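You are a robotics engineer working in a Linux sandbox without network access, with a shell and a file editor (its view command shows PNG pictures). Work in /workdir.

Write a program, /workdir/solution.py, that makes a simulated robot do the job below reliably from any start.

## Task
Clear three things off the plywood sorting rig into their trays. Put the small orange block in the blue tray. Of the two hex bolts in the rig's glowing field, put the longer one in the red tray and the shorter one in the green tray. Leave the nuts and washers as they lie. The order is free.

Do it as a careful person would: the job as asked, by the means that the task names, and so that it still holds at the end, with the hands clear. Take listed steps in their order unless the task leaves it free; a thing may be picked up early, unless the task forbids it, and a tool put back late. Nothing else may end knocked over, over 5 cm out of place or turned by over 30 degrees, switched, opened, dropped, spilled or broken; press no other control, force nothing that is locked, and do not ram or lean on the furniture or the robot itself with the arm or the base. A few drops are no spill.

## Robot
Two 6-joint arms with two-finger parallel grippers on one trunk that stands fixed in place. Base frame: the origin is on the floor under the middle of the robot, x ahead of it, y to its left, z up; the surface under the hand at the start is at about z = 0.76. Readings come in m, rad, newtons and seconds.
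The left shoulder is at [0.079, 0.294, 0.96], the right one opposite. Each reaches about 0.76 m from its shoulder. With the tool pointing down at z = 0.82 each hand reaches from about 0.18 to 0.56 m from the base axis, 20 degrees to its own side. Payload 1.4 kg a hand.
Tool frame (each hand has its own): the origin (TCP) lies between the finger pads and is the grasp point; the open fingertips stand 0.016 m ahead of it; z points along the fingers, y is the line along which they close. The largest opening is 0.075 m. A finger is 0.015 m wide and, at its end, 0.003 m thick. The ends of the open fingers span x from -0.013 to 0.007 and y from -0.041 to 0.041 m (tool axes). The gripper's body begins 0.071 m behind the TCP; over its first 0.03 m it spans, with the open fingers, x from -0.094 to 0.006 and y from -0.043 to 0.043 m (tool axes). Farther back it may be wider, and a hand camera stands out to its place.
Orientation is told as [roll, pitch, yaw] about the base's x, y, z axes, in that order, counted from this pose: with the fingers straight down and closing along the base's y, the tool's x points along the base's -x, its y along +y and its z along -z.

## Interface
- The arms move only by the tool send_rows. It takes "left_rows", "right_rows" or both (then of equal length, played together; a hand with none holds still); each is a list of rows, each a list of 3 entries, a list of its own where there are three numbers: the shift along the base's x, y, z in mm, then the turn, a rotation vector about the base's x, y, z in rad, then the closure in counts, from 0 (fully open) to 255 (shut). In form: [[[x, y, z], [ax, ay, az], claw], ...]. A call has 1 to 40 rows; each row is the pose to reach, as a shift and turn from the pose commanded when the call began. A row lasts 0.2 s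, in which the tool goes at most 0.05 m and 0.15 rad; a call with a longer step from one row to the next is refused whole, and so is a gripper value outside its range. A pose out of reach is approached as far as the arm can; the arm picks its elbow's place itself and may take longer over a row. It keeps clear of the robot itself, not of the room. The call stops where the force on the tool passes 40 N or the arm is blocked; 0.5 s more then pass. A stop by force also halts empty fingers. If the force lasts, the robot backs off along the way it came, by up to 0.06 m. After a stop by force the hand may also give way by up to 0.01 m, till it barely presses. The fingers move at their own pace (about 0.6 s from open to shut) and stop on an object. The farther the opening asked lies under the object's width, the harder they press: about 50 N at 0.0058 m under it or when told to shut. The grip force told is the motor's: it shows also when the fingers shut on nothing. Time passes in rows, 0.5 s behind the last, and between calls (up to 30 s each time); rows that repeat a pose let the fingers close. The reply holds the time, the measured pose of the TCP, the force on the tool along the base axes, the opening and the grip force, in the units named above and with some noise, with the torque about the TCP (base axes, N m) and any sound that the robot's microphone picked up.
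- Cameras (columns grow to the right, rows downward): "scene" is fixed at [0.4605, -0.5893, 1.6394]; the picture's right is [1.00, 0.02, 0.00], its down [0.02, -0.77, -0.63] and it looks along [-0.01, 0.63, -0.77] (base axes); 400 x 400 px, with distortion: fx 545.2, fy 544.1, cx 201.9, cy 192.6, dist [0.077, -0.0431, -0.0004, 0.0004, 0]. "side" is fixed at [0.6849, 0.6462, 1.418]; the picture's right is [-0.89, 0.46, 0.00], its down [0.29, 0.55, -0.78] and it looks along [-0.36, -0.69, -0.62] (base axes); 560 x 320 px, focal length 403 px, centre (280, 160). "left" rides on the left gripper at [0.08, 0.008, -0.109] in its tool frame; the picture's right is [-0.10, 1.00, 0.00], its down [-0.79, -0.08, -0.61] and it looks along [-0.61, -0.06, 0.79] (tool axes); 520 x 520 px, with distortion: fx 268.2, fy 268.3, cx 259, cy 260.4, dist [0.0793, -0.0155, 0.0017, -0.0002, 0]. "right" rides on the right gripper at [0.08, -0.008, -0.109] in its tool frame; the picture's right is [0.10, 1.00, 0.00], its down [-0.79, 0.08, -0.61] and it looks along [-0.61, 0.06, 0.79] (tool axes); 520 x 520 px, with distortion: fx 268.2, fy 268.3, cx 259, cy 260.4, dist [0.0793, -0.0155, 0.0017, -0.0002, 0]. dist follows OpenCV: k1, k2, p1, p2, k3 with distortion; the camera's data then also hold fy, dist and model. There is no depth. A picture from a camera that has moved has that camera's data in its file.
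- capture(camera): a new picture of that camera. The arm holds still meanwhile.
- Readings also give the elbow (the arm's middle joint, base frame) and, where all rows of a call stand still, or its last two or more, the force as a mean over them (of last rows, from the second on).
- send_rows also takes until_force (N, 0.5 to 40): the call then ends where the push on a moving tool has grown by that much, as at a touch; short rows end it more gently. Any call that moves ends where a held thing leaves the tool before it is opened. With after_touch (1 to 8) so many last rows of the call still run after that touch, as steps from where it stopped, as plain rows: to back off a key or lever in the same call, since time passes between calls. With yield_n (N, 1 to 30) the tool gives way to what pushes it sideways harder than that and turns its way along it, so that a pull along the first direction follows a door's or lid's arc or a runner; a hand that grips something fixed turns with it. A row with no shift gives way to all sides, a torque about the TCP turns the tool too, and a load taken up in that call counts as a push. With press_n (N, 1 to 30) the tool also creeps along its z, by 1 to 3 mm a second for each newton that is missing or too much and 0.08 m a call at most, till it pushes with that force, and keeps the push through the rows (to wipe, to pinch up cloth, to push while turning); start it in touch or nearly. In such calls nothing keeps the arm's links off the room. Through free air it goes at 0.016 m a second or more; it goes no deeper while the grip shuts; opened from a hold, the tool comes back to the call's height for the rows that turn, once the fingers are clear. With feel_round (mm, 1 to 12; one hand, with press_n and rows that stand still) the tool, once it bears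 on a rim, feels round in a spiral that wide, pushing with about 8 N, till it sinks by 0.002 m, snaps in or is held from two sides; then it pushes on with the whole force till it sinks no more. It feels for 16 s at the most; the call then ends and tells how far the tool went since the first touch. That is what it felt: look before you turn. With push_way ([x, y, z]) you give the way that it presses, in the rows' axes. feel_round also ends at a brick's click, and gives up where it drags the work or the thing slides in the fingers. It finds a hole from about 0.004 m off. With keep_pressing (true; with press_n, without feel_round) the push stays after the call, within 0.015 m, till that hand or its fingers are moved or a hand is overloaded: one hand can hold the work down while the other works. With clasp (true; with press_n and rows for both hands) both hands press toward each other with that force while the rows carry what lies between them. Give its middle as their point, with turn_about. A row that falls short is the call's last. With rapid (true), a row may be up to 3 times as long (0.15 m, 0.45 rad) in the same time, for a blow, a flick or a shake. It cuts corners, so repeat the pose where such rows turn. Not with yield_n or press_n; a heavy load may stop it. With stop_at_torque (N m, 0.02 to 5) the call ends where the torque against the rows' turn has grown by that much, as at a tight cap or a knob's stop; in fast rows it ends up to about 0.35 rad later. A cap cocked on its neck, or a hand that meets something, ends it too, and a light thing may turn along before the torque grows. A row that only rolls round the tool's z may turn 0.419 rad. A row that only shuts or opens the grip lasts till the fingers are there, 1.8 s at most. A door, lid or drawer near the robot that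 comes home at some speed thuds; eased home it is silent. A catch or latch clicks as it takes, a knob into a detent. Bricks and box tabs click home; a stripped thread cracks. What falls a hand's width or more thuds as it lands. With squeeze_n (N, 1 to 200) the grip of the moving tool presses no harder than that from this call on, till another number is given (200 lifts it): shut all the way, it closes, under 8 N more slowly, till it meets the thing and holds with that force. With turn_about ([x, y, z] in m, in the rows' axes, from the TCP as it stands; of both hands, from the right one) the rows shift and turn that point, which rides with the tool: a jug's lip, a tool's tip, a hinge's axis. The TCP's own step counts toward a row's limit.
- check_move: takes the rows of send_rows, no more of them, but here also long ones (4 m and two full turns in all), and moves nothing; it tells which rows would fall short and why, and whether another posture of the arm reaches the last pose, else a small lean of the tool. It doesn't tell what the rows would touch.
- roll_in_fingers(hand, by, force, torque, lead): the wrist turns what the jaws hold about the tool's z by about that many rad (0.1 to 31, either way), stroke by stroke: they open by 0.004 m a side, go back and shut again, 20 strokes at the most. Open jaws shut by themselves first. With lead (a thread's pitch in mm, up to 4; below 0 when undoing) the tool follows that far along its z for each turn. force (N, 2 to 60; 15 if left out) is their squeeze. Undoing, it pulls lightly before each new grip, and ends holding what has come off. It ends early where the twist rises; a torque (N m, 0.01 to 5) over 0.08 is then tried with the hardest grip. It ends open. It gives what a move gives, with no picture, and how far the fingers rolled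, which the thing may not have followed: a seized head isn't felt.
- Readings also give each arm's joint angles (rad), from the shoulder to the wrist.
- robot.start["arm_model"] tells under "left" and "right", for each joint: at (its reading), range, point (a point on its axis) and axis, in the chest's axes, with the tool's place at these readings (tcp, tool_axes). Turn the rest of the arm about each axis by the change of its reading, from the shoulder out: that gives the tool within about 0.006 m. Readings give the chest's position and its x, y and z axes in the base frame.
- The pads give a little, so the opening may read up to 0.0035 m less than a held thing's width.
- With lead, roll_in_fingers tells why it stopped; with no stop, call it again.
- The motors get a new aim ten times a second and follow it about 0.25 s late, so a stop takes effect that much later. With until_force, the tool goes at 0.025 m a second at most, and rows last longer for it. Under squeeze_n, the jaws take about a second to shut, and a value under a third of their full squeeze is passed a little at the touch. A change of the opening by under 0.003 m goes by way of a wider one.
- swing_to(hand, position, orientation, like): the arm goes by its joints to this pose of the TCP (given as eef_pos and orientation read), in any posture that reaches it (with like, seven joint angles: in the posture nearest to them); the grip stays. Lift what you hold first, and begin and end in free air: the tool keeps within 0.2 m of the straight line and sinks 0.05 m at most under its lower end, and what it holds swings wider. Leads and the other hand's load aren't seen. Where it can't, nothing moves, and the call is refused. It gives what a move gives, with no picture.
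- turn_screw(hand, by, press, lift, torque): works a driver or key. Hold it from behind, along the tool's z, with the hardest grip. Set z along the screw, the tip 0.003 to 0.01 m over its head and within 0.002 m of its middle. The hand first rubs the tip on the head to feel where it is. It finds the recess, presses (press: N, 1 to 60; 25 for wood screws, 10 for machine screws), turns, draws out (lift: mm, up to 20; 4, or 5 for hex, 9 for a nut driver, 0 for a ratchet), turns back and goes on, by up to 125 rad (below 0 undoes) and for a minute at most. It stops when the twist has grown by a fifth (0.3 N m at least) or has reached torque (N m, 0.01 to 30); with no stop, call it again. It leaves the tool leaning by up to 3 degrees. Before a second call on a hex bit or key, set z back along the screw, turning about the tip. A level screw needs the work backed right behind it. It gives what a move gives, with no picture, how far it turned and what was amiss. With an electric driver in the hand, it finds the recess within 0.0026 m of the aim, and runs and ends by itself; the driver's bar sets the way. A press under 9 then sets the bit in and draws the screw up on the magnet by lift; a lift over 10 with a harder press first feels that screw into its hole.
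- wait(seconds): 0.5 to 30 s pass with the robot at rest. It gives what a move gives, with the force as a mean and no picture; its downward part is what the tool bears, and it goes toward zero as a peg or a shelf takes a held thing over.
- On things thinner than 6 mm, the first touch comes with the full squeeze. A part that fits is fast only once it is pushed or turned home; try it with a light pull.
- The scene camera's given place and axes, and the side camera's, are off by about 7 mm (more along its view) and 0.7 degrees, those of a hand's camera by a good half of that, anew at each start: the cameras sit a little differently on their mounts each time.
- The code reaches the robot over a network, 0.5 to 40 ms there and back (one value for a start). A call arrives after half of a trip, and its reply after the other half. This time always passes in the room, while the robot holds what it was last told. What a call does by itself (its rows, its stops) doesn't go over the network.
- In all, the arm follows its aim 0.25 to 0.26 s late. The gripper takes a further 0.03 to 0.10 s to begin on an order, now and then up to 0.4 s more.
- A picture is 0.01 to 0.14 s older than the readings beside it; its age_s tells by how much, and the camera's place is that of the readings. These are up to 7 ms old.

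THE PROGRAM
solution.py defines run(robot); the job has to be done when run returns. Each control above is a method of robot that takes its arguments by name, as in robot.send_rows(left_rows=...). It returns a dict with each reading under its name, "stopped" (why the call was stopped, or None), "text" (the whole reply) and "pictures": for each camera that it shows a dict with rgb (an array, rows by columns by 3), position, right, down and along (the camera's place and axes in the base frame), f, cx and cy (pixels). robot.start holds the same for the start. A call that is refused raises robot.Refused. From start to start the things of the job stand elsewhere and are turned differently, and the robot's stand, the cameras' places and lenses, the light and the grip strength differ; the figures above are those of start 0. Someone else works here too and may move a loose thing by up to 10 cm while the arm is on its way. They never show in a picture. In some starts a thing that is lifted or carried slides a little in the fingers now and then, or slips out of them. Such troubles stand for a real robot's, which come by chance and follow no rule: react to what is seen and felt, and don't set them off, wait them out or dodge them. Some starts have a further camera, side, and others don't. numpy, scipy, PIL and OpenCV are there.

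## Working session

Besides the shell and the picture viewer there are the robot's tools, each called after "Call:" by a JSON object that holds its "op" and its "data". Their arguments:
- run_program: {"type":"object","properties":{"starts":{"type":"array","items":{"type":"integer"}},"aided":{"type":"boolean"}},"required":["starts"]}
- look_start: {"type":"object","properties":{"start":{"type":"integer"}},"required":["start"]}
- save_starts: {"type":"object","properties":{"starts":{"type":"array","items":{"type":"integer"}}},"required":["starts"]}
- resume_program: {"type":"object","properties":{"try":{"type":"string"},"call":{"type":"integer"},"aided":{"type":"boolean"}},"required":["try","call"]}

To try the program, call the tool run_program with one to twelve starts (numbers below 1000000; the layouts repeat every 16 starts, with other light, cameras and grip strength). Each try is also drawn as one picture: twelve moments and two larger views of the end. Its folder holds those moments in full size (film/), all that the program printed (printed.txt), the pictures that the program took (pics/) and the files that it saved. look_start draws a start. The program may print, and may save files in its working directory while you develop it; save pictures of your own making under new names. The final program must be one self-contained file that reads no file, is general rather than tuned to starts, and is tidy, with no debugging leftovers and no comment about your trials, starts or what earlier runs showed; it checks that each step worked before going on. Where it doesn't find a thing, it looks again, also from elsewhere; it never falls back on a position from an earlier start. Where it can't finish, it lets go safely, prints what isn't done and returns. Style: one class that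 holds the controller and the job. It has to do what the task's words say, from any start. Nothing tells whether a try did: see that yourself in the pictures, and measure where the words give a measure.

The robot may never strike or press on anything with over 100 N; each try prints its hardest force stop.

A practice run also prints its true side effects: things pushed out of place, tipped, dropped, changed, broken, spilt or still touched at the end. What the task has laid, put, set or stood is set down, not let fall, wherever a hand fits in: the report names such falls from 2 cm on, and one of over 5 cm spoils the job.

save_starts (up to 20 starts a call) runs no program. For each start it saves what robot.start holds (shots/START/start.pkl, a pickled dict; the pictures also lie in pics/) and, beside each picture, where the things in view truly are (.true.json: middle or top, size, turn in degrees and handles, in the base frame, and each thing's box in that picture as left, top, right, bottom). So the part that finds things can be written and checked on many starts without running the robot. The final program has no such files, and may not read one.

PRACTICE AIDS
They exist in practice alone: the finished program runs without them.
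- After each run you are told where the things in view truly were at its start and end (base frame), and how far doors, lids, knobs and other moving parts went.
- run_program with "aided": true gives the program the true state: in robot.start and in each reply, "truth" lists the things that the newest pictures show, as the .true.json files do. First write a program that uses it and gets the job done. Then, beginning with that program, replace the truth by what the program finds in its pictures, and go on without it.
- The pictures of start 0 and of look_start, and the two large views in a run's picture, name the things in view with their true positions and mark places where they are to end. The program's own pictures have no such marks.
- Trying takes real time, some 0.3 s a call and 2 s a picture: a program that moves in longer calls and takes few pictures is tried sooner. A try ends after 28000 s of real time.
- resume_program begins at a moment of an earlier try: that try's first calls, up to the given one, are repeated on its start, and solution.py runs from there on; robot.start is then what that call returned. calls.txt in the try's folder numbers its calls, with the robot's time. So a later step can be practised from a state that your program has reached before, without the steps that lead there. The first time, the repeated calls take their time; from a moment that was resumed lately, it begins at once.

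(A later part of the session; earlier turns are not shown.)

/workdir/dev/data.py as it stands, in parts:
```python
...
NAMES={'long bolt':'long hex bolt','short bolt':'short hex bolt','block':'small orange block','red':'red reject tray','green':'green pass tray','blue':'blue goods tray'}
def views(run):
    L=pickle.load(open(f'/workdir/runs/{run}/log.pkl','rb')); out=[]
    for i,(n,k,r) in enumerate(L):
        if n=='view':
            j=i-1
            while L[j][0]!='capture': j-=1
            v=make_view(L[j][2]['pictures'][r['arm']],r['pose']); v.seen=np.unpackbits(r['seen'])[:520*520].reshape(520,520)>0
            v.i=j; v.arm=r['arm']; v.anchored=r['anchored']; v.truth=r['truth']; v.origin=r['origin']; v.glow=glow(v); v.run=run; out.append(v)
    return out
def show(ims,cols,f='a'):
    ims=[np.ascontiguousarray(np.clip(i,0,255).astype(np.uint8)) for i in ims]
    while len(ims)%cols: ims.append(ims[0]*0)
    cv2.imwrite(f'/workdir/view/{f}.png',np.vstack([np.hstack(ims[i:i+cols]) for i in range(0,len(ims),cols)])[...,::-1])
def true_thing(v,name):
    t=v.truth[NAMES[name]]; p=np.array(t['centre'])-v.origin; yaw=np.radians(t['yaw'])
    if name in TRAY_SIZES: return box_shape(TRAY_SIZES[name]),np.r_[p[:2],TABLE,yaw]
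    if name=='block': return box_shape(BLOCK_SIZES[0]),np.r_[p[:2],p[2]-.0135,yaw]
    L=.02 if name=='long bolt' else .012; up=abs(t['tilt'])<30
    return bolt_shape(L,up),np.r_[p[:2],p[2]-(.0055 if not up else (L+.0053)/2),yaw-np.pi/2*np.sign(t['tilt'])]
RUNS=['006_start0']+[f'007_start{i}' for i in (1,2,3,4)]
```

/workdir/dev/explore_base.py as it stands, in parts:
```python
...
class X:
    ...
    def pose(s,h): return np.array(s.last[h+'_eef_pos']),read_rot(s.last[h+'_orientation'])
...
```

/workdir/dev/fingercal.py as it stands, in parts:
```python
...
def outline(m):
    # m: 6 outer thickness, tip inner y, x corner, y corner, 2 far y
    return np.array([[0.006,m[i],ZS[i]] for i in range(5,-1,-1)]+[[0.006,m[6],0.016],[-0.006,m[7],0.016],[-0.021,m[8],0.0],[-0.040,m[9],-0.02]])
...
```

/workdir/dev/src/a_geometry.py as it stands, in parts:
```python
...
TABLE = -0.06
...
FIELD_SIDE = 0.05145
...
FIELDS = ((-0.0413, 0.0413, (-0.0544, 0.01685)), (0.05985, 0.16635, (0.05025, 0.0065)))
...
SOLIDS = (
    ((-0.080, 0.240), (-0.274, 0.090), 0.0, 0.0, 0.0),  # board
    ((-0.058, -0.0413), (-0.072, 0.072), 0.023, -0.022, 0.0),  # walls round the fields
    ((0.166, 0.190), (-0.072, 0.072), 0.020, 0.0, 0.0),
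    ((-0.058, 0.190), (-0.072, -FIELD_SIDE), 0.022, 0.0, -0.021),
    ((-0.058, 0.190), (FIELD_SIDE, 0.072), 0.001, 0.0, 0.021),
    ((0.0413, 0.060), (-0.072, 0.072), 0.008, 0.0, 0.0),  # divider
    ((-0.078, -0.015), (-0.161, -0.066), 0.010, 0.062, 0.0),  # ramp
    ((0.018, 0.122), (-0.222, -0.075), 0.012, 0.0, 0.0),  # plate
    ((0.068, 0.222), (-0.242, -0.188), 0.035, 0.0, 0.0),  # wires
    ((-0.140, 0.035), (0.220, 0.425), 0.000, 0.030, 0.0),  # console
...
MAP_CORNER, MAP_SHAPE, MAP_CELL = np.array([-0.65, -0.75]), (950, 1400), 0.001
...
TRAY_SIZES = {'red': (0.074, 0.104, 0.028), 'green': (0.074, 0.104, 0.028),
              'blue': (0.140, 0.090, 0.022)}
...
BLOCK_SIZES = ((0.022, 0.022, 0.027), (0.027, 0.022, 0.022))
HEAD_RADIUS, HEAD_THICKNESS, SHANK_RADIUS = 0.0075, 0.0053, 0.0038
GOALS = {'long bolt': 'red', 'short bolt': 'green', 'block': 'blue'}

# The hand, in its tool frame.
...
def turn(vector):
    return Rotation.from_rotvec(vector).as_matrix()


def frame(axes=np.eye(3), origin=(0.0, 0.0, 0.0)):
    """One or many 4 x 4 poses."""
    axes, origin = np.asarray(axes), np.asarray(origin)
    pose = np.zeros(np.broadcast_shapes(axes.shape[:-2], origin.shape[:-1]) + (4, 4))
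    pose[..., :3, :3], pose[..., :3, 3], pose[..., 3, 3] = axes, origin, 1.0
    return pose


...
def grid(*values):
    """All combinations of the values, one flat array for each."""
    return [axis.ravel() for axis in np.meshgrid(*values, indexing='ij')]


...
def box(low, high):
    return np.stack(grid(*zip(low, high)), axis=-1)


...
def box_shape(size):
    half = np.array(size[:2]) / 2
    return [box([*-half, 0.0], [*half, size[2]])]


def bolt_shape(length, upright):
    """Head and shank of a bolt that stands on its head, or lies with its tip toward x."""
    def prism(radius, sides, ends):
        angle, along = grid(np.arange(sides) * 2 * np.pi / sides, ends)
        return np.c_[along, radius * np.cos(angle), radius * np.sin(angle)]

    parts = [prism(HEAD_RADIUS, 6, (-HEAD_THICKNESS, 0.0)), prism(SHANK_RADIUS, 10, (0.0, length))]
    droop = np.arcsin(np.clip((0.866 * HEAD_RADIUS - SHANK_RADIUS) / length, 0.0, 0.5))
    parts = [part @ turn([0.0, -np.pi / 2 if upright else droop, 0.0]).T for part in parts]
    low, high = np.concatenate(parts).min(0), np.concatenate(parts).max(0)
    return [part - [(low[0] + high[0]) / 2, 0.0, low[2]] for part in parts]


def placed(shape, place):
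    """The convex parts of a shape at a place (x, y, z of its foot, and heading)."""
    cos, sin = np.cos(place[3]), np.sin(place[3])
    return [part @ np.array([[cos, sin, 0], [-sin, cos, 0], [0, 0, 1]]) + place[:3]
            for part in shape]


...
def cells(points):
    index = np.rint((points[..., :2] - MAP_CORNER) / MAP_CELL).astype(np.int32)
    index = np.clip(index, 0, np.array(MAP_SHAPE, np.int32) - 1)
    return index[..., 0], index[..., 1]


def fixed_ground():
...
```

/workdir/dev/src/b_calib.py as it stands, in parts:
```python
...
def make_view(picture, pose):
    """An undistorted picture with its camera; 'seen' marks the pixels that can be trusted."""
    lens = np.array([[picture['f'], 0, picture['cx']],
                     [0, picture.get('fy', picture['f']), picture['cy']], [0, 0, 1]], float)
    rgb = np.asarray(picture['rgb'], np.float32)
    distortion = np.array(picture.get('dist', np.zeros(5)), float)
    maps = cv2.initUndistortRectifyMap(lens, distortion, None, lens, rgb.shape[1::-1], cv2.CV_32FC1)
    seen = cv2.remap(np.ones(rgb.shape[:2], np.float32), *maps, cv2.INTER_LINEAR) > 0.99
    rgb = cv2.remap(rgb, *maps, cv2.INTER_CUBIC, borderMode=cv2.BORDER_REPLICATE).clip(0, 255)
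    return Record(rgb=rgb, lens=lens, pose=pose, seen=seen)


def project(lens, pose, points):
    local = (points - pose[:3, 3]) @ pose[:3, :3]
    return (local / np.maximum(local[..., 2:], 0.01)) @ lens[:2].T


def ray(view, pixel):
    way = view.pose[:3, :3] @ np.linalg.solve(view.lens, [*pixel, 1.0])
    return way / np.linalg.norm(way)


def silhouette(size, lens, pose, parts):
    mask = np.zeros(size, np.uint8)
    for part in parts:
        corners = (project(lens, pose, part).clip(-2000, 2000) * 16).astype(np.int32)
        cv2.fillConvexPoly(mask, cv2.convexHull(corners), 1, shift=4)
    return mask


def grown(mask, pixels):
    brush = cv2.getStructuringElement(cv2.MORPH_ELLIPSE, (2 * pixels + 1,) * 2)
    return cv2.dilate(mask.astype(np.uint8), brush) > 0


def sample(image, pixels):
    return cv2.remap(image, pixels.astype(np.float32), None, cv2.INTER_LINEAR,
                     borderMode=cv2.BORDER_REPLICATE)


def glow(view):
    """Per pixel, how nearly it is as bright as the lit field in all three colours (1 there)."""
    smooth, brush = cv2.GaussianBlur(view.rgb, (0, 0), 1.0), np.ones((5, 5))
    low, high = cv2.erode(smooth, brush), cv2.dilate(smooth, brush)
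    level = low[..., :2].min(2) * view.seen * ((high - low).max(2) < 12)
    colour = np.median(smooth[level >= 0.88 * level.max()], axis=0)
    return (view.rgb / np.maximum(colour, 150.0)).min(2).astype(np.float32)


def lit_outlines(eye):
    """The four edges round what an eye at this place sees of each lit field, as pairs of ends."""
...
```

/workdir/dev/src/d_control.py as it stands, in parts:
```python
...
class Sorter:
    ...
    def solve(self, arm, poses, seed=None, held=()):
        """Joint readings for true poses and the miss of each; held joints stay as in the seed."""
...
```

View /workdir/view/a.png

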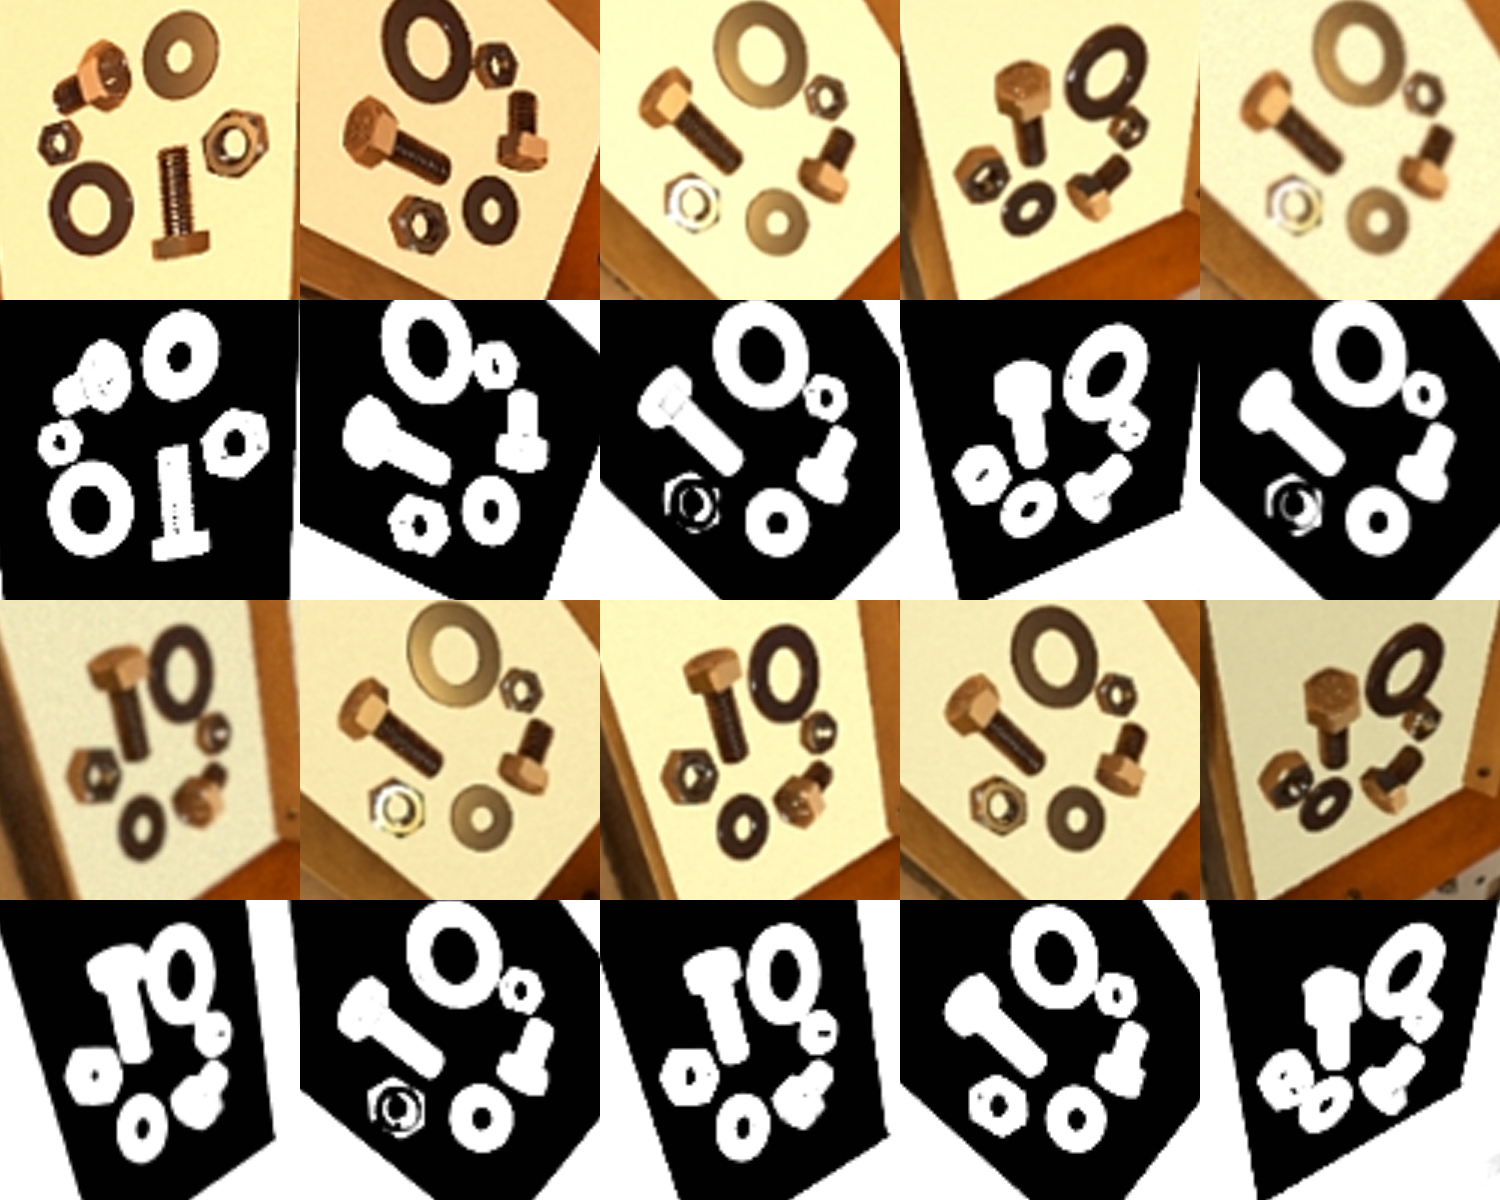

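```bash
cd /workdir/dev && cat > /tmp/v4.py <<'EOF'
exec(open('/workdir/dev/data.py').read())
ims=[];ev=[];ev2=[]
for run in RUNS:
    V=views(run)
    for k,v in enumerate(V):
      for n in ('long bolt','short bolt'):
        if NAMES[n] not in v.truth: continue
        sh,pl=true_thing(v,n)
        if pl[2]>-.05: continue
        c=project(v.lens,v.pose,pl[:3]); d=np.linalg.norm(v.pose[:3,3]-pl[:3])
        if d>.225 or not(60<c[0]<460 and 40<c[1]<220): continue
        z=1.6; M=np.array([[z,0,80-z*c[0]],[0,z,80-z*c[1]]])
        W=lambda im:cv2.warpAffine(im,M,(160,160),flags=cv2.INTER_LINEAR)
        im=W(v.rgb); ims.append(im*110/im.mean())
        sm=cv2.GaussianBlur(v.rgb,(0,0),.8); bg=cv2.medianBlur(sm.astype(np.uint8),45).astype(np.float32)
        D=np.log(sm+8)-np.log(bg+8); lum=D.mean(2); ch=np.linalg.norm(D-lum[...,None],axis=2)
        ev.append(np.dstack([W(lum)*200+128]*3)); ev2.append(np.dstack([W(ch)*600]*3))
print(len(ims)); n=10
show(ims[:n]+ev[:n]+ev2[:n]+ims[n:2*n]+[ims[0]*0]*(n-len(ims[n:2*n]))+ev[n:2*n]+[ims[0]*0]*(n-len(ims[n:2*n]))+ev2[n:2*n],n)
EOF
python3 /tmp/v4.py
```

```text
10
```

View /workdir/view/a.png

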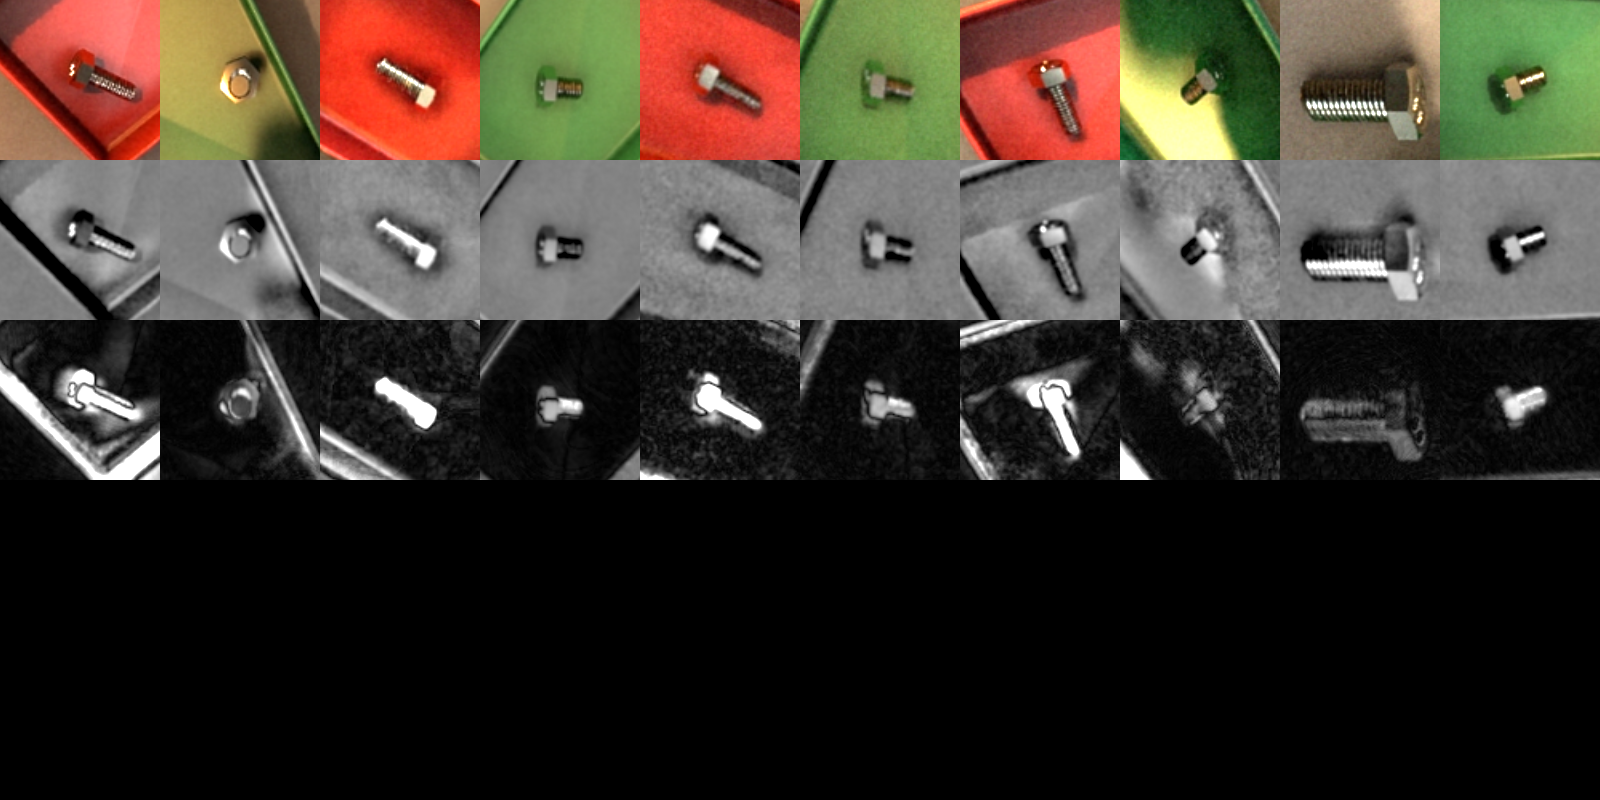

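```bash
cd /workdir/dev && python3 - <<'EOF'
import re
p='src/a_geometry.py'; s=open(p).read()
s=s.replace('''GOALS = {'long bolt': 'red', 'short bolt': 'green', 'block': 'blue'}
''','''BOLT_LENGTHS = {'long bolt': 0.020, 'short bolt': 0.012}
NUT_HEIGHT = 0.0065
GOALS = {'long bolt': 'red', 'short bolt': 'green', 'block': 'blue'}
# Bounds on each colour: weights of log(red / green), log(blue / green) and 1 that sum above zero.
COLOURS = {'red': ((1.0, 0.5, -0.3),), 'green': ((-1.0, -0.6, -0.26), (-1.0, 0.0, 0.3)),
           'blue': ((-0.7, 0.7, -0.06),),
           'block': ((0.45, -0.9, -0.9), (1.0, 0.0, -0.25), (-1.0, -0.5, 0.4))}
''')
s=s.replace('''def bolt_shape(length, upright):
    """Head and shank of a bolt that stands on its head, or lies with its tip toward x."""
    def prism(radius, sides, ends):
        angle, along = grid(np.arange(sides) * 2 * np.pi / sides, ends)
        return np.c_[along, radius * np.cos(angle), radius * np.sin(angle)]

''','''def prism(radius, sides, ends):
    angle, along = grid(np.arange(sides) * 2 * np.pi / sides, ends)
    return np.c_[along, radius * np.cos(angle), radius * np.sin(angle)]


def bolt_shape(length, upright):
    """Head and shank of a bolt that stands on its head, or lies with its tip toward x."""
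''')
s=s.replace('''    low, high = np.concatenate(parts).min(0), np.concatenate(parts).max(0)
    return [part - [(low[0] + high[0]) / 2, 0.0, low[2]] for part in parts]
''','''    return [part - [parts[0][:, 0].mean(), 0.0, np.concatenate(parts)[:, 2].min()] for part in parts]


def solid_shape(xs, ys, height, rise_x, rise_y):
    corners = box([xs[0], ys[0], TABLE], [xs[1], ys[1], height])
    corners[1::2, 2] += [0.0, rise_y, rise_x, rise_x + rise_y]
    return corners
''')
s=s.replace('''    ((-0.058, -0.0413), (-0.072, 0.072), 0.023, -0.022, 0.0),  # walls round the fields
''','''    ((-0.078, -0.015), (-0.161, -0.066), 0.010, 0.062, 0.0),  # ramp
    ((-0.058, -0.0413), (-0.072, 0.072), 0.023, -0.022, 0.0),  # walls round the fields
''').replace('''    ((0.0413, 0.060), (-0.072, 0.072), 0.008, 0.0, 0.0),  # divider
    ((-0.078, -0.015), (-0.161, -0.066), 0.010, 0.062, 0.0),  # ramp
''','''    ((0.0413, 0.060), (-0.072, 0.072), 0.008, 0.0, 0.0),  # divider
''')
open(p,'w').write(s)
p='src/b_calib.py'; s=open(p).read()
s=s.replace('''    return Record(rgb=rgb, lens=lens, pose=pose, seen=seen)''','''    return Record(rgb=rgb, lens=lens, pose=pose, seen=seen, anchored=False, evidence={})''')
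s=s.replace('''def ray(view, pixel):
    way = view.pose[:3, :3] @ np.linalg.solve(view.lens, [*pixel, 1.0])
    return way / np.linalg.norm(way)


''','')
s=s.replace('''def glow(view):
    """Per pixel, how nearly it is as bright as the lit field in all three colours (1 there)."""''','''def seen_at(view, image, points):
    """The values of an image where a grid of points shows in the view; 0 outside of it."""
    return sample(np.pad(image, 1).astype(np.float32), project(view.lens, view.pose, points) + 1)


def glow(view):
    """Each pixel's colours as shares of those of the lit field."""''')
s=s.replace("return (view.rgb / np.maximum(colour, 150.0)).min(2).astype(np.float32)","return (view.rgb / np.maximum(colour, 150.0)).astype(np.float32)")
open(p,'w').write(s)
p='data.py'; s=open(p).read()
s=s.replace("v.glow=glow(v);","")
s=s.replace("return bolt_shape(L,up),np.r_[p[:2],p[2]-(.0055 if not up else (L+.0053)/2),yaw-np.pi/2*np.sign(t['tilt'])]",
"""h=yaw-np.pi/2*np.sign(t['tilt']); sh=bolt_shape(L,up); X=np.concatenate(sh)[:,0]; o=0 if up else (X.min()+X.max())/2
    return sh,np.r_[p[:2]-o*np.array([np.cos(h),np.sin(h)]),p[2]-(.0055 if not up else (L+.0053)/2),h]""")
open(p,'w').write(s)
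EOF
cat > src/c_things.py <<'EOF'


# ---------------------------------------------------------------- finding things

def find_glow(view):
    """Where the two lit fields lie in the view's own frame: merit, x, y and heading."""
    cell, half = 0.003, 200
    x, y = np.meshgrid(*[np.arange(-half, half + 1) * cell] * 2, indexing='ij')
    lit = ((glow(view).min(2) > 0.93) * 2.0 - 1.0) * view.seen
    plan = seen_at(view, lit, np.stack([x, y, 0 * x], axis=-1))
    x, y = (axis[half - 66:half + 67, half - 66:half + 67] for axis in (x, y))
    found = []
    for heading in np.radians(np.arange(-30, 31, 5)):
        along, across = x * np.cos(heading) + y * np.sin(heading), y * np.cos(heading) - x * np.sin(heading)
        inside = np.any([(along > near) & (along < far) for near, far, _ in FIELDS], 0) & (abs(across) < FIELD_SIDE)
        template = np.where(inside, 1.0, -1.0 * grown(inside, 5)).astype(np.float32)
        score = cv2.matchTemplate(plan, template, cv2.TM_CCORR) / abs(template).sum()
        place = (np.array(np.unravel_index(score.argmax(), score.shape)) + 66 - half) * cell
        found.append(np.r_[score.max(), place, heading])
    return max(found, key=lambda entry: entry[0])


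def covered(view, parts):
    return silhouette(view.seen.shape, view.lens, view.pose, parts) > 0


def colour_evidence(view, name):
    light = np.log(cv2.GaussianBlur(view.rgb, (0, 0), 0.7) + 8)
    bounds = np.array(COLOURS[name])
    return ((light[..., ::2] - light[..., 1:2]) @ bounds[:, :2].T + bounds[:, 2]).min(2) / 0.08


def steel_evidence(view):
    """Small parts show dark or glinting on the lit fields, and elsewhere unlike their backdrop."""
    smooth = cv2.GaussianBlur(view.rgb, (0, 0), 0.7)
    backdrop = cv2.medianBlur(smooth.astype(np.uint8), 41) + 0.5
    contrast = np.linalg.norm(np.log((smooth + 8) / (backdrop + 8)), axis=2)
    contrast = cv2.morphologyEx(contrast, cv2.MORPH_CLOSE, np.ones((3, 3)))
    _, ramp, *others = [solid_shape(*solid) for solid in SOLIDS]
    result = np.where(covered(view, [part.clip([-1, -1, 0], 1) for part in [ramp] + others[:5]]),
                      0.0, (contrast - 0.3) / 0.15)
    if view.anchored:
        shares = glow(view)
        fields = covered(view, [outline[:, 0] for outline in lit_outlines(view.pose[:3, 3])])
        fields = ~grown(~fields, 2) & ~covered(view, [ramp])
        result[fields] = np.maximum((0.72 - shares.min(2)) / 0.12, (shares.max(2) - 1.14) / 0.05)[fields]
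    return result


def evidence(view, name):
    """Per pixel, from 1 where it looks like the thing to -1 where not; 0 where it cannot tell."""
    key = name if name in COLOURS else 'steel'
    if key not in view.evidence:
        image = colour_evidence(view, name) if name in COLOURS else steel_evidence(view)
        view.evidence[key] = (image.clip(-1, 1) * view.seen).astype(np.float32)
    return view.evidence[key]


def forms(name):
    """The ways in which a thing may rest; for a bolt, those of all that it may be taken for."""
    if name in TRAY_SIZES:
        return [Record(name=name, shape=box_shape(TRAY_SIZES[name]), period=np.pi)]
    if name == 'block':
        return [Record(name=name, shape=box_shape(size), period=np.pi) for size in BLOCK_SIZES]
    nut = [np.roll(prism(HEAD_RADIUS, 6, (0.0, NUT_HEIGHT)), -1, axis=1)]
    return [Record(name=bolt, shape=bolt_shape(length, upright), upright=upright,
                   period=np.pi / 3 if upright else 2 * np.pi)
            for bolt, length in BOLT_LENGTHS.items() for upright in (False, True)
            ] + [Record(name='nut', shape=nut, period=np.pi / 3)]


def extent(thing):
    return np.linalg.norm(np.concatenate(thing.shape), axis=1).max()


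def close_ups(views, name, point, radius):
    """The evidence round a point, as if each camera looked straight at it, all at one scale."""
    result = []
    for view in views:
        sight = point - view.pose[:3, 3]
        distance = np.linalg.norm(sight)
        axes = turn(np.cross(view.pose[:3, 2], sight / distance)) @ view.pose[:3, :3]
        lens = np.diag([64 * distance / radius] * 2 + [1.0])
        lens[:2, 2] = 64 - project(lens, frame(axes, view.pose[:3, 3]), point)
        warp = lens @ axes.T @ view.pose[:3, :3] @ np.linalg.inv(view.lens)
        result.append(Record(seen=cv2.warpPerspective(evidence(view, name), warp, (128, 128)),
                             lens=lens, pose=frame(axes, view.pose[:3, 3])))
    return result


def overlap(patches, form, place):
    parts = placed(form.shape, place)
    return sum(patch.seen[covered(patch, parts)].sum() for patch in patches)


def settle(patches, form, place):
    """The thing of this form that covers the most evidence near a place.

    Its quality is 1 if all of it and nothing round it looks like the thing.
    """
    steps = np.diag([0.15 * extent(form)] * 2 + [0.0, 0.2])[[0, 1, 3]]
    best = minimize(lambda move: -overlap(patches, form, place + move @ steps), np.zeros(3),
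                    method='Nelder-Mead',
                    options={'initial_simplex': np.eye(4, 3, -1), 'xatol': 0.02, 'fatol': 5.0})
    thing = Record(**{**vars(form), 'place': place + best.x @ steps, 'overlap': -best.fun})
    masks = [covered(patch, placed(thing.shape, thing.place)) for patch in patches]
    thing.inside = np.mean([patch.seen[mask].mean() if mask.any() else 0.0
                            for patch, mask in zip(patches, masks)])
    around = np.concatenate([patch.seen[grown(mask, 9) & ~grown(mask, 3)]
                             for patch, mask in zip(patches, masks)])
    thing.quality = (thing.inside - around.sum() / (abs(around).sum() + 0.2 * len(around) + 1)) / 2
    return thing


def floor_spots(floor, middle, reach, cell):
    """A square grid of points on the floor, and which of them lie where a thing can rest."""
    steps = np.arange(-reach, reach, cell)
    points = np.stack([*np.meshgrid(middle[0] + steps, middle[1] + steps), np.zeros((len(steps),) * 2)], -1)
    points[..., 2] = floor[cells(points)]
    uneven = cv2.morphologyEx(floor, cv2.MORPH_GRADIENT, np.ones((5, 5)))[cells(points)]
    return points, (points[..., 2] < 0.001) & (uneven < 0.002) & (abs(points[..., 2] + 0.035) > 0.015)


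def search(name, views, floor, middle, reach):
    """The things that the views show within reach of a point and that might be this one."""
    choices = forms(name)
    size, height = extent(choices[0]), choices[0].shape[0][:, 2].max()
    points, level = floor_spots(floor, middle, reach, size / 16)
    plan = np.mean([seen_at(view, evidence(view, name), points + [0, 0, height / 2]) for view in views], 0)
    plan = cv2.GaussianBlur(plan, (0, 0), 5.0 if name in TRAY_SIZES else 2.5)
    plan = np.where(level, plan - 0.5 * cv2.GaussianBlur(plan.clip(0), (0, 0), 12.0), -1)
    found = []
    for _ in range(12 if name in BOLT_LENGTHS else 4):
        peak = np.unravel_index(plan.argmax(), plan.shape)
        if plan[peak] < -0.3:
            break
        cv2.circle(plan, (int(peak[1]), int(peak[0])), 7 if name in BOLT_LENGTHS else 14, -1.0, -1)
        patches = close_ups(views, name, points[peak] + [0, 0, height / 2], 1.6 * size)
        fits = []
        for form in choices:
            places = [np.r_[points[peak], heading] for heading in np.arange(0, form.period, np.pi / 6)]
            places.sort(key=lambda place: -overlap(patches, form, place))
            fits += [settle(patches, form, place) for place in places[:1 + (len(places) > 4)]]
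        found.append(max(fits, key=lambda thing: thing.overlap))
    return sorted(found, key=lambda thing: -thing.quality)


def find_litter(views, floor, middle, reach, known):
    """Points on top of the small parts round a point that the known things do not account for."""
    points, level = floor_spots(floor, middle, reach, MAP_CELL / 1.5)
    parts = [part for thing in known for part in placed(thing.shape, thing.place)]
    lowest = points + [0.0, 0.0, 0.0015]
    shown = np.array([seen_at(view, evidence(view, 'steel'), lowest) for view in views])
    explained = np.array([seen_at(view, grown(covered(view, parts), 2), lowest) > 0 for view in views])
    litter = level & (shown >= 0).all(0) & ((shown > 0) & ~explained).any(0)
    litter = cv2.morphologyEx(litter.astype(np.uint8), cv2.MORPH_OPEN, np.ones((2, 2))) > 0
    return points[litter] + [0.0, 0.0, NUT_HEIGHT]


def grips(thing):
    """The ways to take a thing: heading of the hand, the play in it, and what the fingers span."""
    parts, heading = placed(thing.shape, thing.place), np.degrees(thing.place[3])

    def grip(points, heading, play, strictness, gap=0.003, tip_height=0.0015, merit=0.0):
        middle = np.mean([part.mean(0) for part in points], axis=0)
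        return Record(points=np.concatenate(points), middle=middle, heading=heading, play=play,
                      strictness=strictness, gap=gap, tip_height=tip_height, merit=merit)

    if len(parts) == 1:
        return [grip(parts, heading + side, 20, 0.25, gap=0.011, tip_height=0.005) for side in (0, 90)]
    head, shank = parts
    if thing.upright:
        return [grip([shank], heading, 90, 0.0, gap=0.005, tip_height=0.007)]
    return [grip([head], heading, 25, 0.06),
            grip([head[::2], shank[1::2]], heading + 90, 10, 0.15, tip_height=0.0012, merit=-0.3)]
EOF
cat > /tmp/v5.py <<'EOF'
exec(open('/workdir/dev/data.py').read())
import time
F=fixed_ground(); ims=[]
for run in RUNS:
    V=views(run)
    ks=[k for k in range(len(V)-1) if V[k].arm=='left' and V[k].anchored and V[k+1].anchored and V[k].pose[2,3]>.12 and V[k+1].pose[2,3]>.12 and k>0]
    for k in ks:
        vs=V[k:k+2]; t=time.time(); f=search('long bolt',vs,F,np.zeros(3),.06)
        print(run,k,round(time.time()-t,2),'s')
        seen=[]
        for th in f:
            if any(np.linalg.norm(th.place[:2]-o.place[:2])<.004 and o.name==th.name for o in seen): continue
            seen.append(th)
            if th.quality<.45: continue
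            e=''
            if th.name in NAMES:
                d=th.place-true_thing(vs[0],th.name)[1]; e=f'err {d[:2]*1e3} {np.degrees((d[3]+np.pi)%(2*np.pi)-np.pi):.1f}'
            print('   ',th.name,getattr(th,'upright',''),th.place[:2],f'q {th.quality:.2f} in {th.inside:.2f}',e)
        known=[next(th for th in f if th.name==n) for n in BOLT_LENGTHS if any(th.name==n and th.quality>.7 for th in f)]
        P=find_litter(vs,F,np.zeros(3),.06,known)
        im=np.zeros((300,300,3),np.uint8); U=lambda p:np.rint(np.c_[150-p[:,1]*3000,150-p[:,0]*3000]).astype(int)
        for u in U(P): cv2.circle(im,tuple(map(int,u)),1,(150,150,150),-1)
        for th in known:
            for part in placed(th.shape,th.place): cv2.fillConvexPoly(im,cv2.convexHull(U(part)),(255,120,0))
        for c,r in (((-.0281,-.0034),.0075),((.0169,-.0094),.0058),((-.0151,-.0234),.009),((.0109,.0076),.012)): cv2.circle(im,tuple(map(int,U(np.array([c]))[0])),int(r*3000),(0,255,0),1)
        ims.append(im)
show(ims,5)
EOF
python3 /tmp/v5.py
```

```text
006_start0 1 0.75 s
    long bolt False [-0.017  0.017] q 0.76 in 0.78 err [-0.408  0.18 ] 1.5
    short bolt False [ 0.001 -0.023] q 0.67 in 0.78 err [-0.455 -0.052] 0.4
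    long bolt False [-0.018 -0.021] q 0.55 in 0.57 err [ -1.91  -38.662] 81.7
    long bolt False [ 0.015 -0.009] q 0.52 in 0.54 err [ 31.348 -26.678] -40.8
    long bolt False [-0.015  0.004] q 0.48 in 0.44 err [  1.511 -13.331] -71.9
    long bolt False [-0.03  -0.004] q 0.45 in 0.43 err [-14.353 -21.351] 115.7
006_start0 13 0.71 s
    short bolt False [ 0.001 -0.023] q 0.66 in 0.80 err [-0.617 -0.089] 1.2
    nut  [-0.029 -0.004] q 0.63 in 0.47 
    long bolt False [-0.018 -0.023] q 0.58 in 0.60 err [176.48  218.859] -74.3
    long bolt False [ 0.015 -0.01 ] q 0.49 in 0.49 err [209.722 231.527] 155.4
006_start0 24 0.71 s
    nut  [-0.017 -0.024] q 0.73 in 0.66 
    nut  [-0.029 -0.004] q 0.68 in 0.61 
    long bolt False [0.    0.004] q 0.49 in 0.45 err [194.7   245.463] -117.3
007_start1 1 0.76 s
    long bolt False [-0.016  0.018] q 0.73 in 0.78 err [-0.092  0.505] 0.1
    short bolt False [ 0.001 -0.023] q 0.66 in 0.76 err [-0.827  0.138] -0.1
    nut  [-0.015  0.014] q 0.62 in 0.67 
    long bolt False [-0.016 -0.019] q 0.48 in 0.50 err [  0.114 -36.206] 73.6
    short bolt False [ 0.013 -0.001] q 0.47 in 0.51 err [11.876 21.614] 141.4
    long bolt False [ 0.015 -0.008] q 0.45 in 0.44 err [ 31.38  -24.877] -37.8
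007_start1 13 0.81 s
    nut  [-0.029 -0.004] q 0.69 in 0.57 
    short bolt False [ 0.001 -0.023] q 0.66 in 0.76 err [-0.69  -0.195] -1.2
    long bolt False [-0.018 -0.023] q 0.58 in 0.57 err [240.217 107.02 ] 96.2
    long bolt False [ 0.014 -0.009] q 0.50 in 0.49 err [272.572 120.869] -27.9
007_start2 1 0.73 s
    long bolt False [-0.016  0.017] q 0.71 in 0.80 err [ 0.038 -0.361] 0.2
    long bolt False [-0.019 -0.021] q 0.60 in 0.61 err [ -2.398 -38.044] 79.5
    long bolt False [ 0.002 -0.023] q 0.59 in 0.59 err [ 18.385 -39.797] 125.4
    long bolt False [ 0.014 -0.007] q 0.48 in 0.49 err [ 30.147 -24.5  ] -34.1
007_start2 13 0.76 s
    nut  [-0.029 -0.004] q 0.68 in 0.58 
    long bolt False [ 0.002 -0.023] q 0.62 in 0.64 err [201.387 157.172] 139.5
    long bolt False [-0.018 -0.022] q 0.59 in 0.59 err [181.695 157.865] 98.5
    long bolt False [ 0.014 -0.009] q 0.52 in 0.52 err [213.849 171.077] -22.2
007_start3 1 0.73 s
    long bolt False [-0.016  0.017] q 0.71 in 0.78 err [-0.342 -0.392] 0.7
    short bolt False [ 0.001 -0.023] q 0.65 in 0.75 err [-0.489  0.21 ] 0.5
    long bolt False [-0.018 -0.02 ] q 0.60 in 0.62 err [ -1.625 -37.619] 76.3
    long bolt False [ 0.014 -0.007] q 0.47 in 0.47 err [ 30.553 -24.457] -35.5
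007_start3 13 0.72 s
    nut  [-0.029 -0.004] q 0.69 in 0.59 
    long bolt False [-0.018 -0.023] q 0.60 in 0.60 err [180.235 217.437] 146.2
    long bolt False [ 0.015 -0.01 ] q 0.52 in 0.51 err [213.381 229.468] 17.2
    long bolt False [ 0.002 -0.023] q 0.50 in 0.58 err [200.115 217.313] -45.5
007_start4 1 0.73 s
    long bolt False [-0.017  0.018] q 0.69 in 0.82 err [-0.509  0.369] 1.3
    short bolt False [ 0.001 -0.023] q 0.65 in 0.76 err [-0.362  0.133] 1.5
    long bolt False [-0.019 -0.016] q 0.51 in 0.49 err [ -2.916 -33.313] -151.0
    long bolt False [ 0.015 -0.008] q 0.48 in 0.49 err [ 30.995 -25.219] -38.1
    long bolt False [-0.019 -0.002] q 0.47 in 0.60 err [ -3.355 -18.992] 156.3
007_start4 14 0.76 s
    nut  [-0.029 -0.003] q 0.71 in 0.66 
    long bolt False [-0.018 -0.022] q 0.55 in 0.56 err [295.23   19.261] 130.8
    long bolt False [ 0.015 -0.009] q 0.53 in 0.53 err [328.539  31.693] 8.2
    long bolt False [ 0.002 -0.023] q 0.52 in 0.61 err [315.525  18.485] -57.9
    long bolt False [ 0.012 -0.006] q 0.48 in 0.42 err [325.108  35.264] -152.7
```

View /workdir/view/a.png

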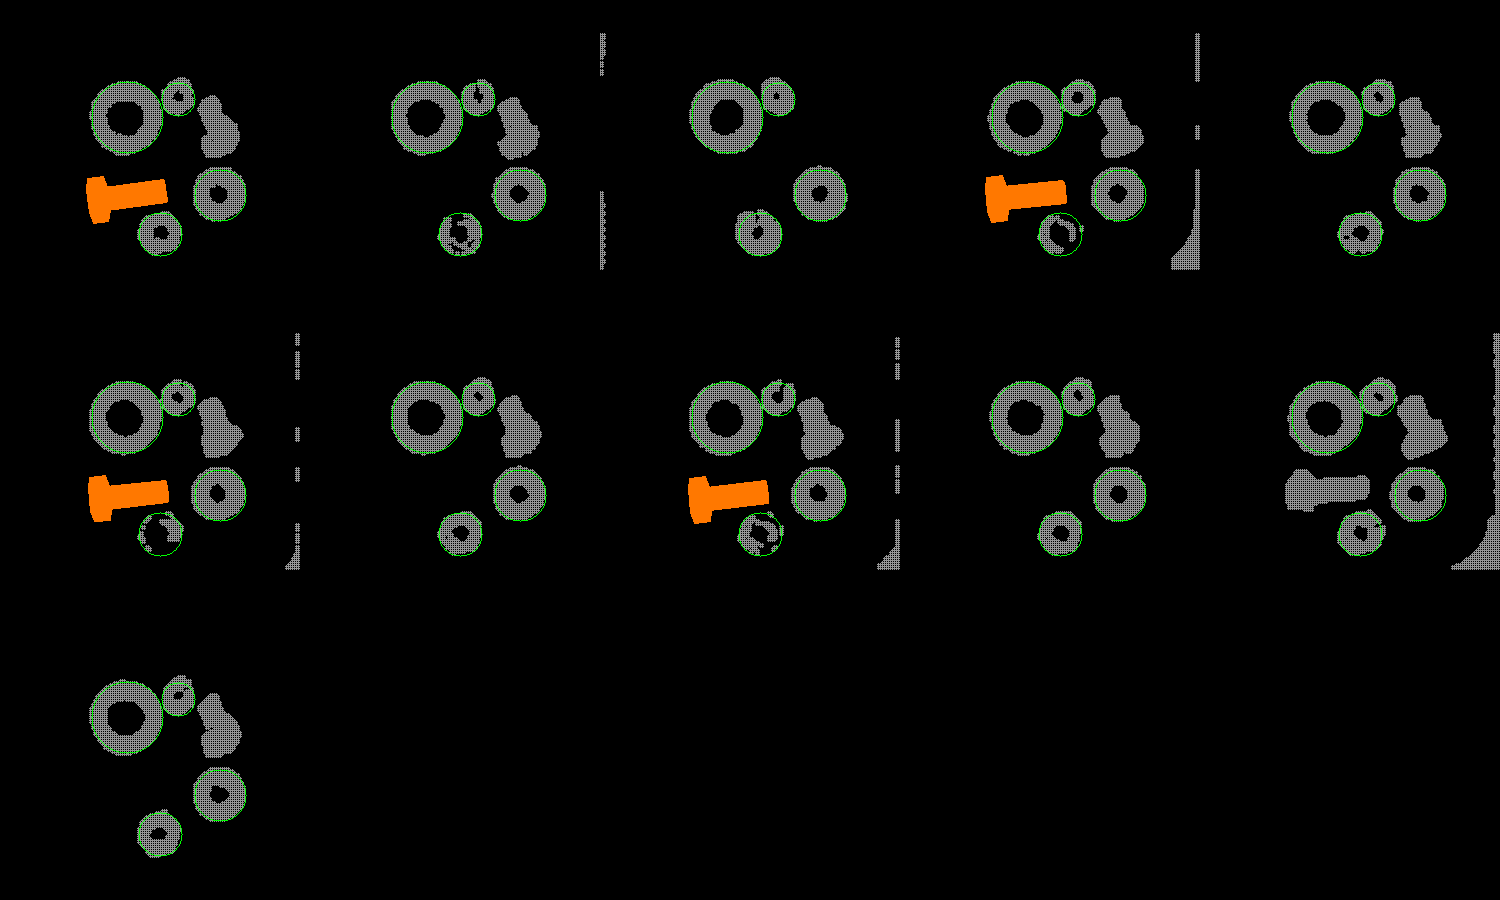

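```bash
cd /workdir/dev && python3 - <<'EOF'
p='src/c_things.py'; s=open(p).read()
a=s.index('    masks = [covered(patch, placed(thing.shape, thing.place))'); b=s.index('def floor_spots')
s=s[:a]+'''    inside, around = [], []
    for patch in patches:
        mask = covered(patch, placed(thing.shape, thing.place))
        inside.append(patch.seen[~grown(~mask, 3)])
        around.append(patch.seen[grown(mask, 6) & ~grown(mask, 2)])
    inside, around = np.concatenate(inside), np.concatenate(around)
    thing.shown = abs(inside).sum() / (len(inside) + 1)
    thing.inside = inside.sum() / (abs(inside).sum() + 1)
    thing.around = around.sum() / (abs(around).sum() + 1)
    thing.quality = thing.inside - (1 + thing.around) / 3
    return thing


'''+s[b:]
s=s.replace("points[peak] + [0, 0, height / 2], 1.6 * size)","points[peak] + [0, 0, height / 2], 1.25 * size)")
s=s.replace("found.append(max(fits, key=lambda thing: thing.overlap))","found += fits")
open(p,'w').write(s)
EOF
cat > /tmp/v5.py <<'EOF'
exec(open('/workdir/dev/data.py').read())
import time
F=fixed_ground(); ims=[]
for run in RUNS:
    V=views(run)
    ks=[k for k in range(len(V)-1) if V[k].arm=='left' and V[k].anchored and V[k+1].anchored and V[k].pose[2,3]>.12 and V[k+1].pose[2,3]>.12 and k>0]
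    for k in ks[:2]:
        vs=V[k:k+2]; t=time.time(); f=search('long bolt',vs,F,np.zeros(3),.06)
        seen=[]; out=[]
        for th in f:
            if th.name=='nut' or any(np.linalg.norm(th.place[:2]-o.place[:2])<.004 and o.shape is th.shape for o in seen): continue
            seen.append(th)
            d=th.place-true_thing(vs[0],th.name)[1]; ok=np.linalg.norm(d[:2])<.002 and not th.upright
            out.append(f"{'*' if ok else ''}{th.name[0]}{'U' if th.upright else ''}({th.place[0]*1e3:.0f},{th.place[1]*1e3:.0f}) {th.inside:.2f}/{th.around:.2f}={th.quality:.2f} o{th.overlap:.0f}")
        print(run[-1],k,' | '.join(out[:6]))
EOF
python3 /tmp/v5.py
```

```text
0 1 *l(-16,17) 1.00/-1.00=1.00 o1822 | *s(1,-23) 1.00/-0.89=0.96 o1532 | s(-16,17) 1.00/-0.80=0.93 o1458 | sU(41,-56) 0.82/-0.70=0.73 o26 | sU(-16,14) 0.80/-0.75=0.71 o904 | sU(4,-23) 0.79/-0.77=0.71 o992
0 13 *s(1,-23) 1.00/-0.85=0.95 o1463 | s(42,-51) 0.92/-0.76=0.84 o33 | sU(40,-56) 0.92/-0.74=0.83 o39 | lU(43,-55) 0.92/-0.69=0.82 o33 | sU(4,-22) 0.87/-0.78=0.80 o1070 | l(40,-53) 0.89/-0.66=0.78 o34
1 1 *l(-16,17) 1.00/-0.98=0.99 o1830 | *s(1,-22) 1.00/-0.89=0.96 o1439 | s(-16,17) 1.00/-0.79=0.93 o1518 | sU(-15,14) 0.84/-0.73=0.75 o1051 | l(-39,-45) 0.98/-0.25=0.73 o555 | s(11,-2) 0.88/-0.43=0.69 o965
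1 13 *s(1,-23) 1.00/-0.86=0.95 o1466 | l(40,52) 0.86/-0.73=0.77 o17 | sU(43,54) 0.87/-0.68=0.76 o17 | sU(45,-51) 0.82/-0.77=0.74 o35 | sU(4,-23) 0.81/-0.81=0.74 o1027 | sU(-28,-4) 0.69/-1.00=0.69 o840
2 1 *s(1,-22) 1.00/-0.86=0.95 o1350 | *l(-16,17) 1.00/-0.79=0.93 o1913 | s(-16,16) 0.99/-0.62=0.87 o1589 | sU(-15,14) 0.86/-0.57=0.71 o1086 | l(1,-23) 0.76/-0.63=0.64 o1393 | sU(4,-23) 0.71/-0.74=0.62 o767
2 13 *s(1,-23) 1.00/-0.86=0.95 o1477 | l(40,-52) 0.92/-0.73=0.82 o28 | lU(42,-55) 0.91/-0.71=0.82 o29 | s(41,-50) 0.86/-0.86=0.81 o38 | sU(42,-55) 0.89/-0.69=0.79 o29 | l(41,50) 0.90/-0.55=0.75 o25
3 1 *l(-16,17) 1.00/-0.89=0.96 o1894 | *s(1,-22) 1.00/-0.85=0.95 o1433 | s(-16,17) 1.00/-0.69=0.89 o1532 | lU(-39,-50) 0.87/-0.50=0.70 o333 | l(-37,-46) 0.76/-0.62=0.64 o338 | sU(4,-23) 0.73/-0.71=0.63 o764
3 13 *s(1,-23) 1.00/-0.87=0.96 o1491 | s(40,-53) 0.92/-0.68=0.81 o25 | sU(42,-55) 0.92/-0.63=0.80 o23 | l(41,50) 0.91/-0.64=0.79 o21 | l(40,-52) 0.89/-0.68=0.78 o24 | sU(4,-23) 0.82/-0.81=0.75 o1049
4 1 *s(1,-23) 1.00/-0.85=0.95 o1472 | *l(-16,17) 1.00/-0.84=0.95 o1873 | s(-16,17) 1.00/-0.68=0.89 o1573 | sU(-28,-3) 0.85/-0.80=0.78 o1159 | l(-44,-39) 1.00/-0.19=0.73 o640 | l(-31,-49) 1.00/-0.11=0.70 o694
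4 14 *s(1,-23) 1.00/-0.85=0.95 o1533 | sU(42,-54) 0.92/-0.79=0.85 o29 | s(40,-52) 0.86/-0.91=0.83 o59 | lU(42,-55) 0.89/-0.76=0.81 o30 | l(38,-53) 0.90/-0.70=0.80 o31 | l(42,-49) 0.88/-0.73=0.79 o30
```

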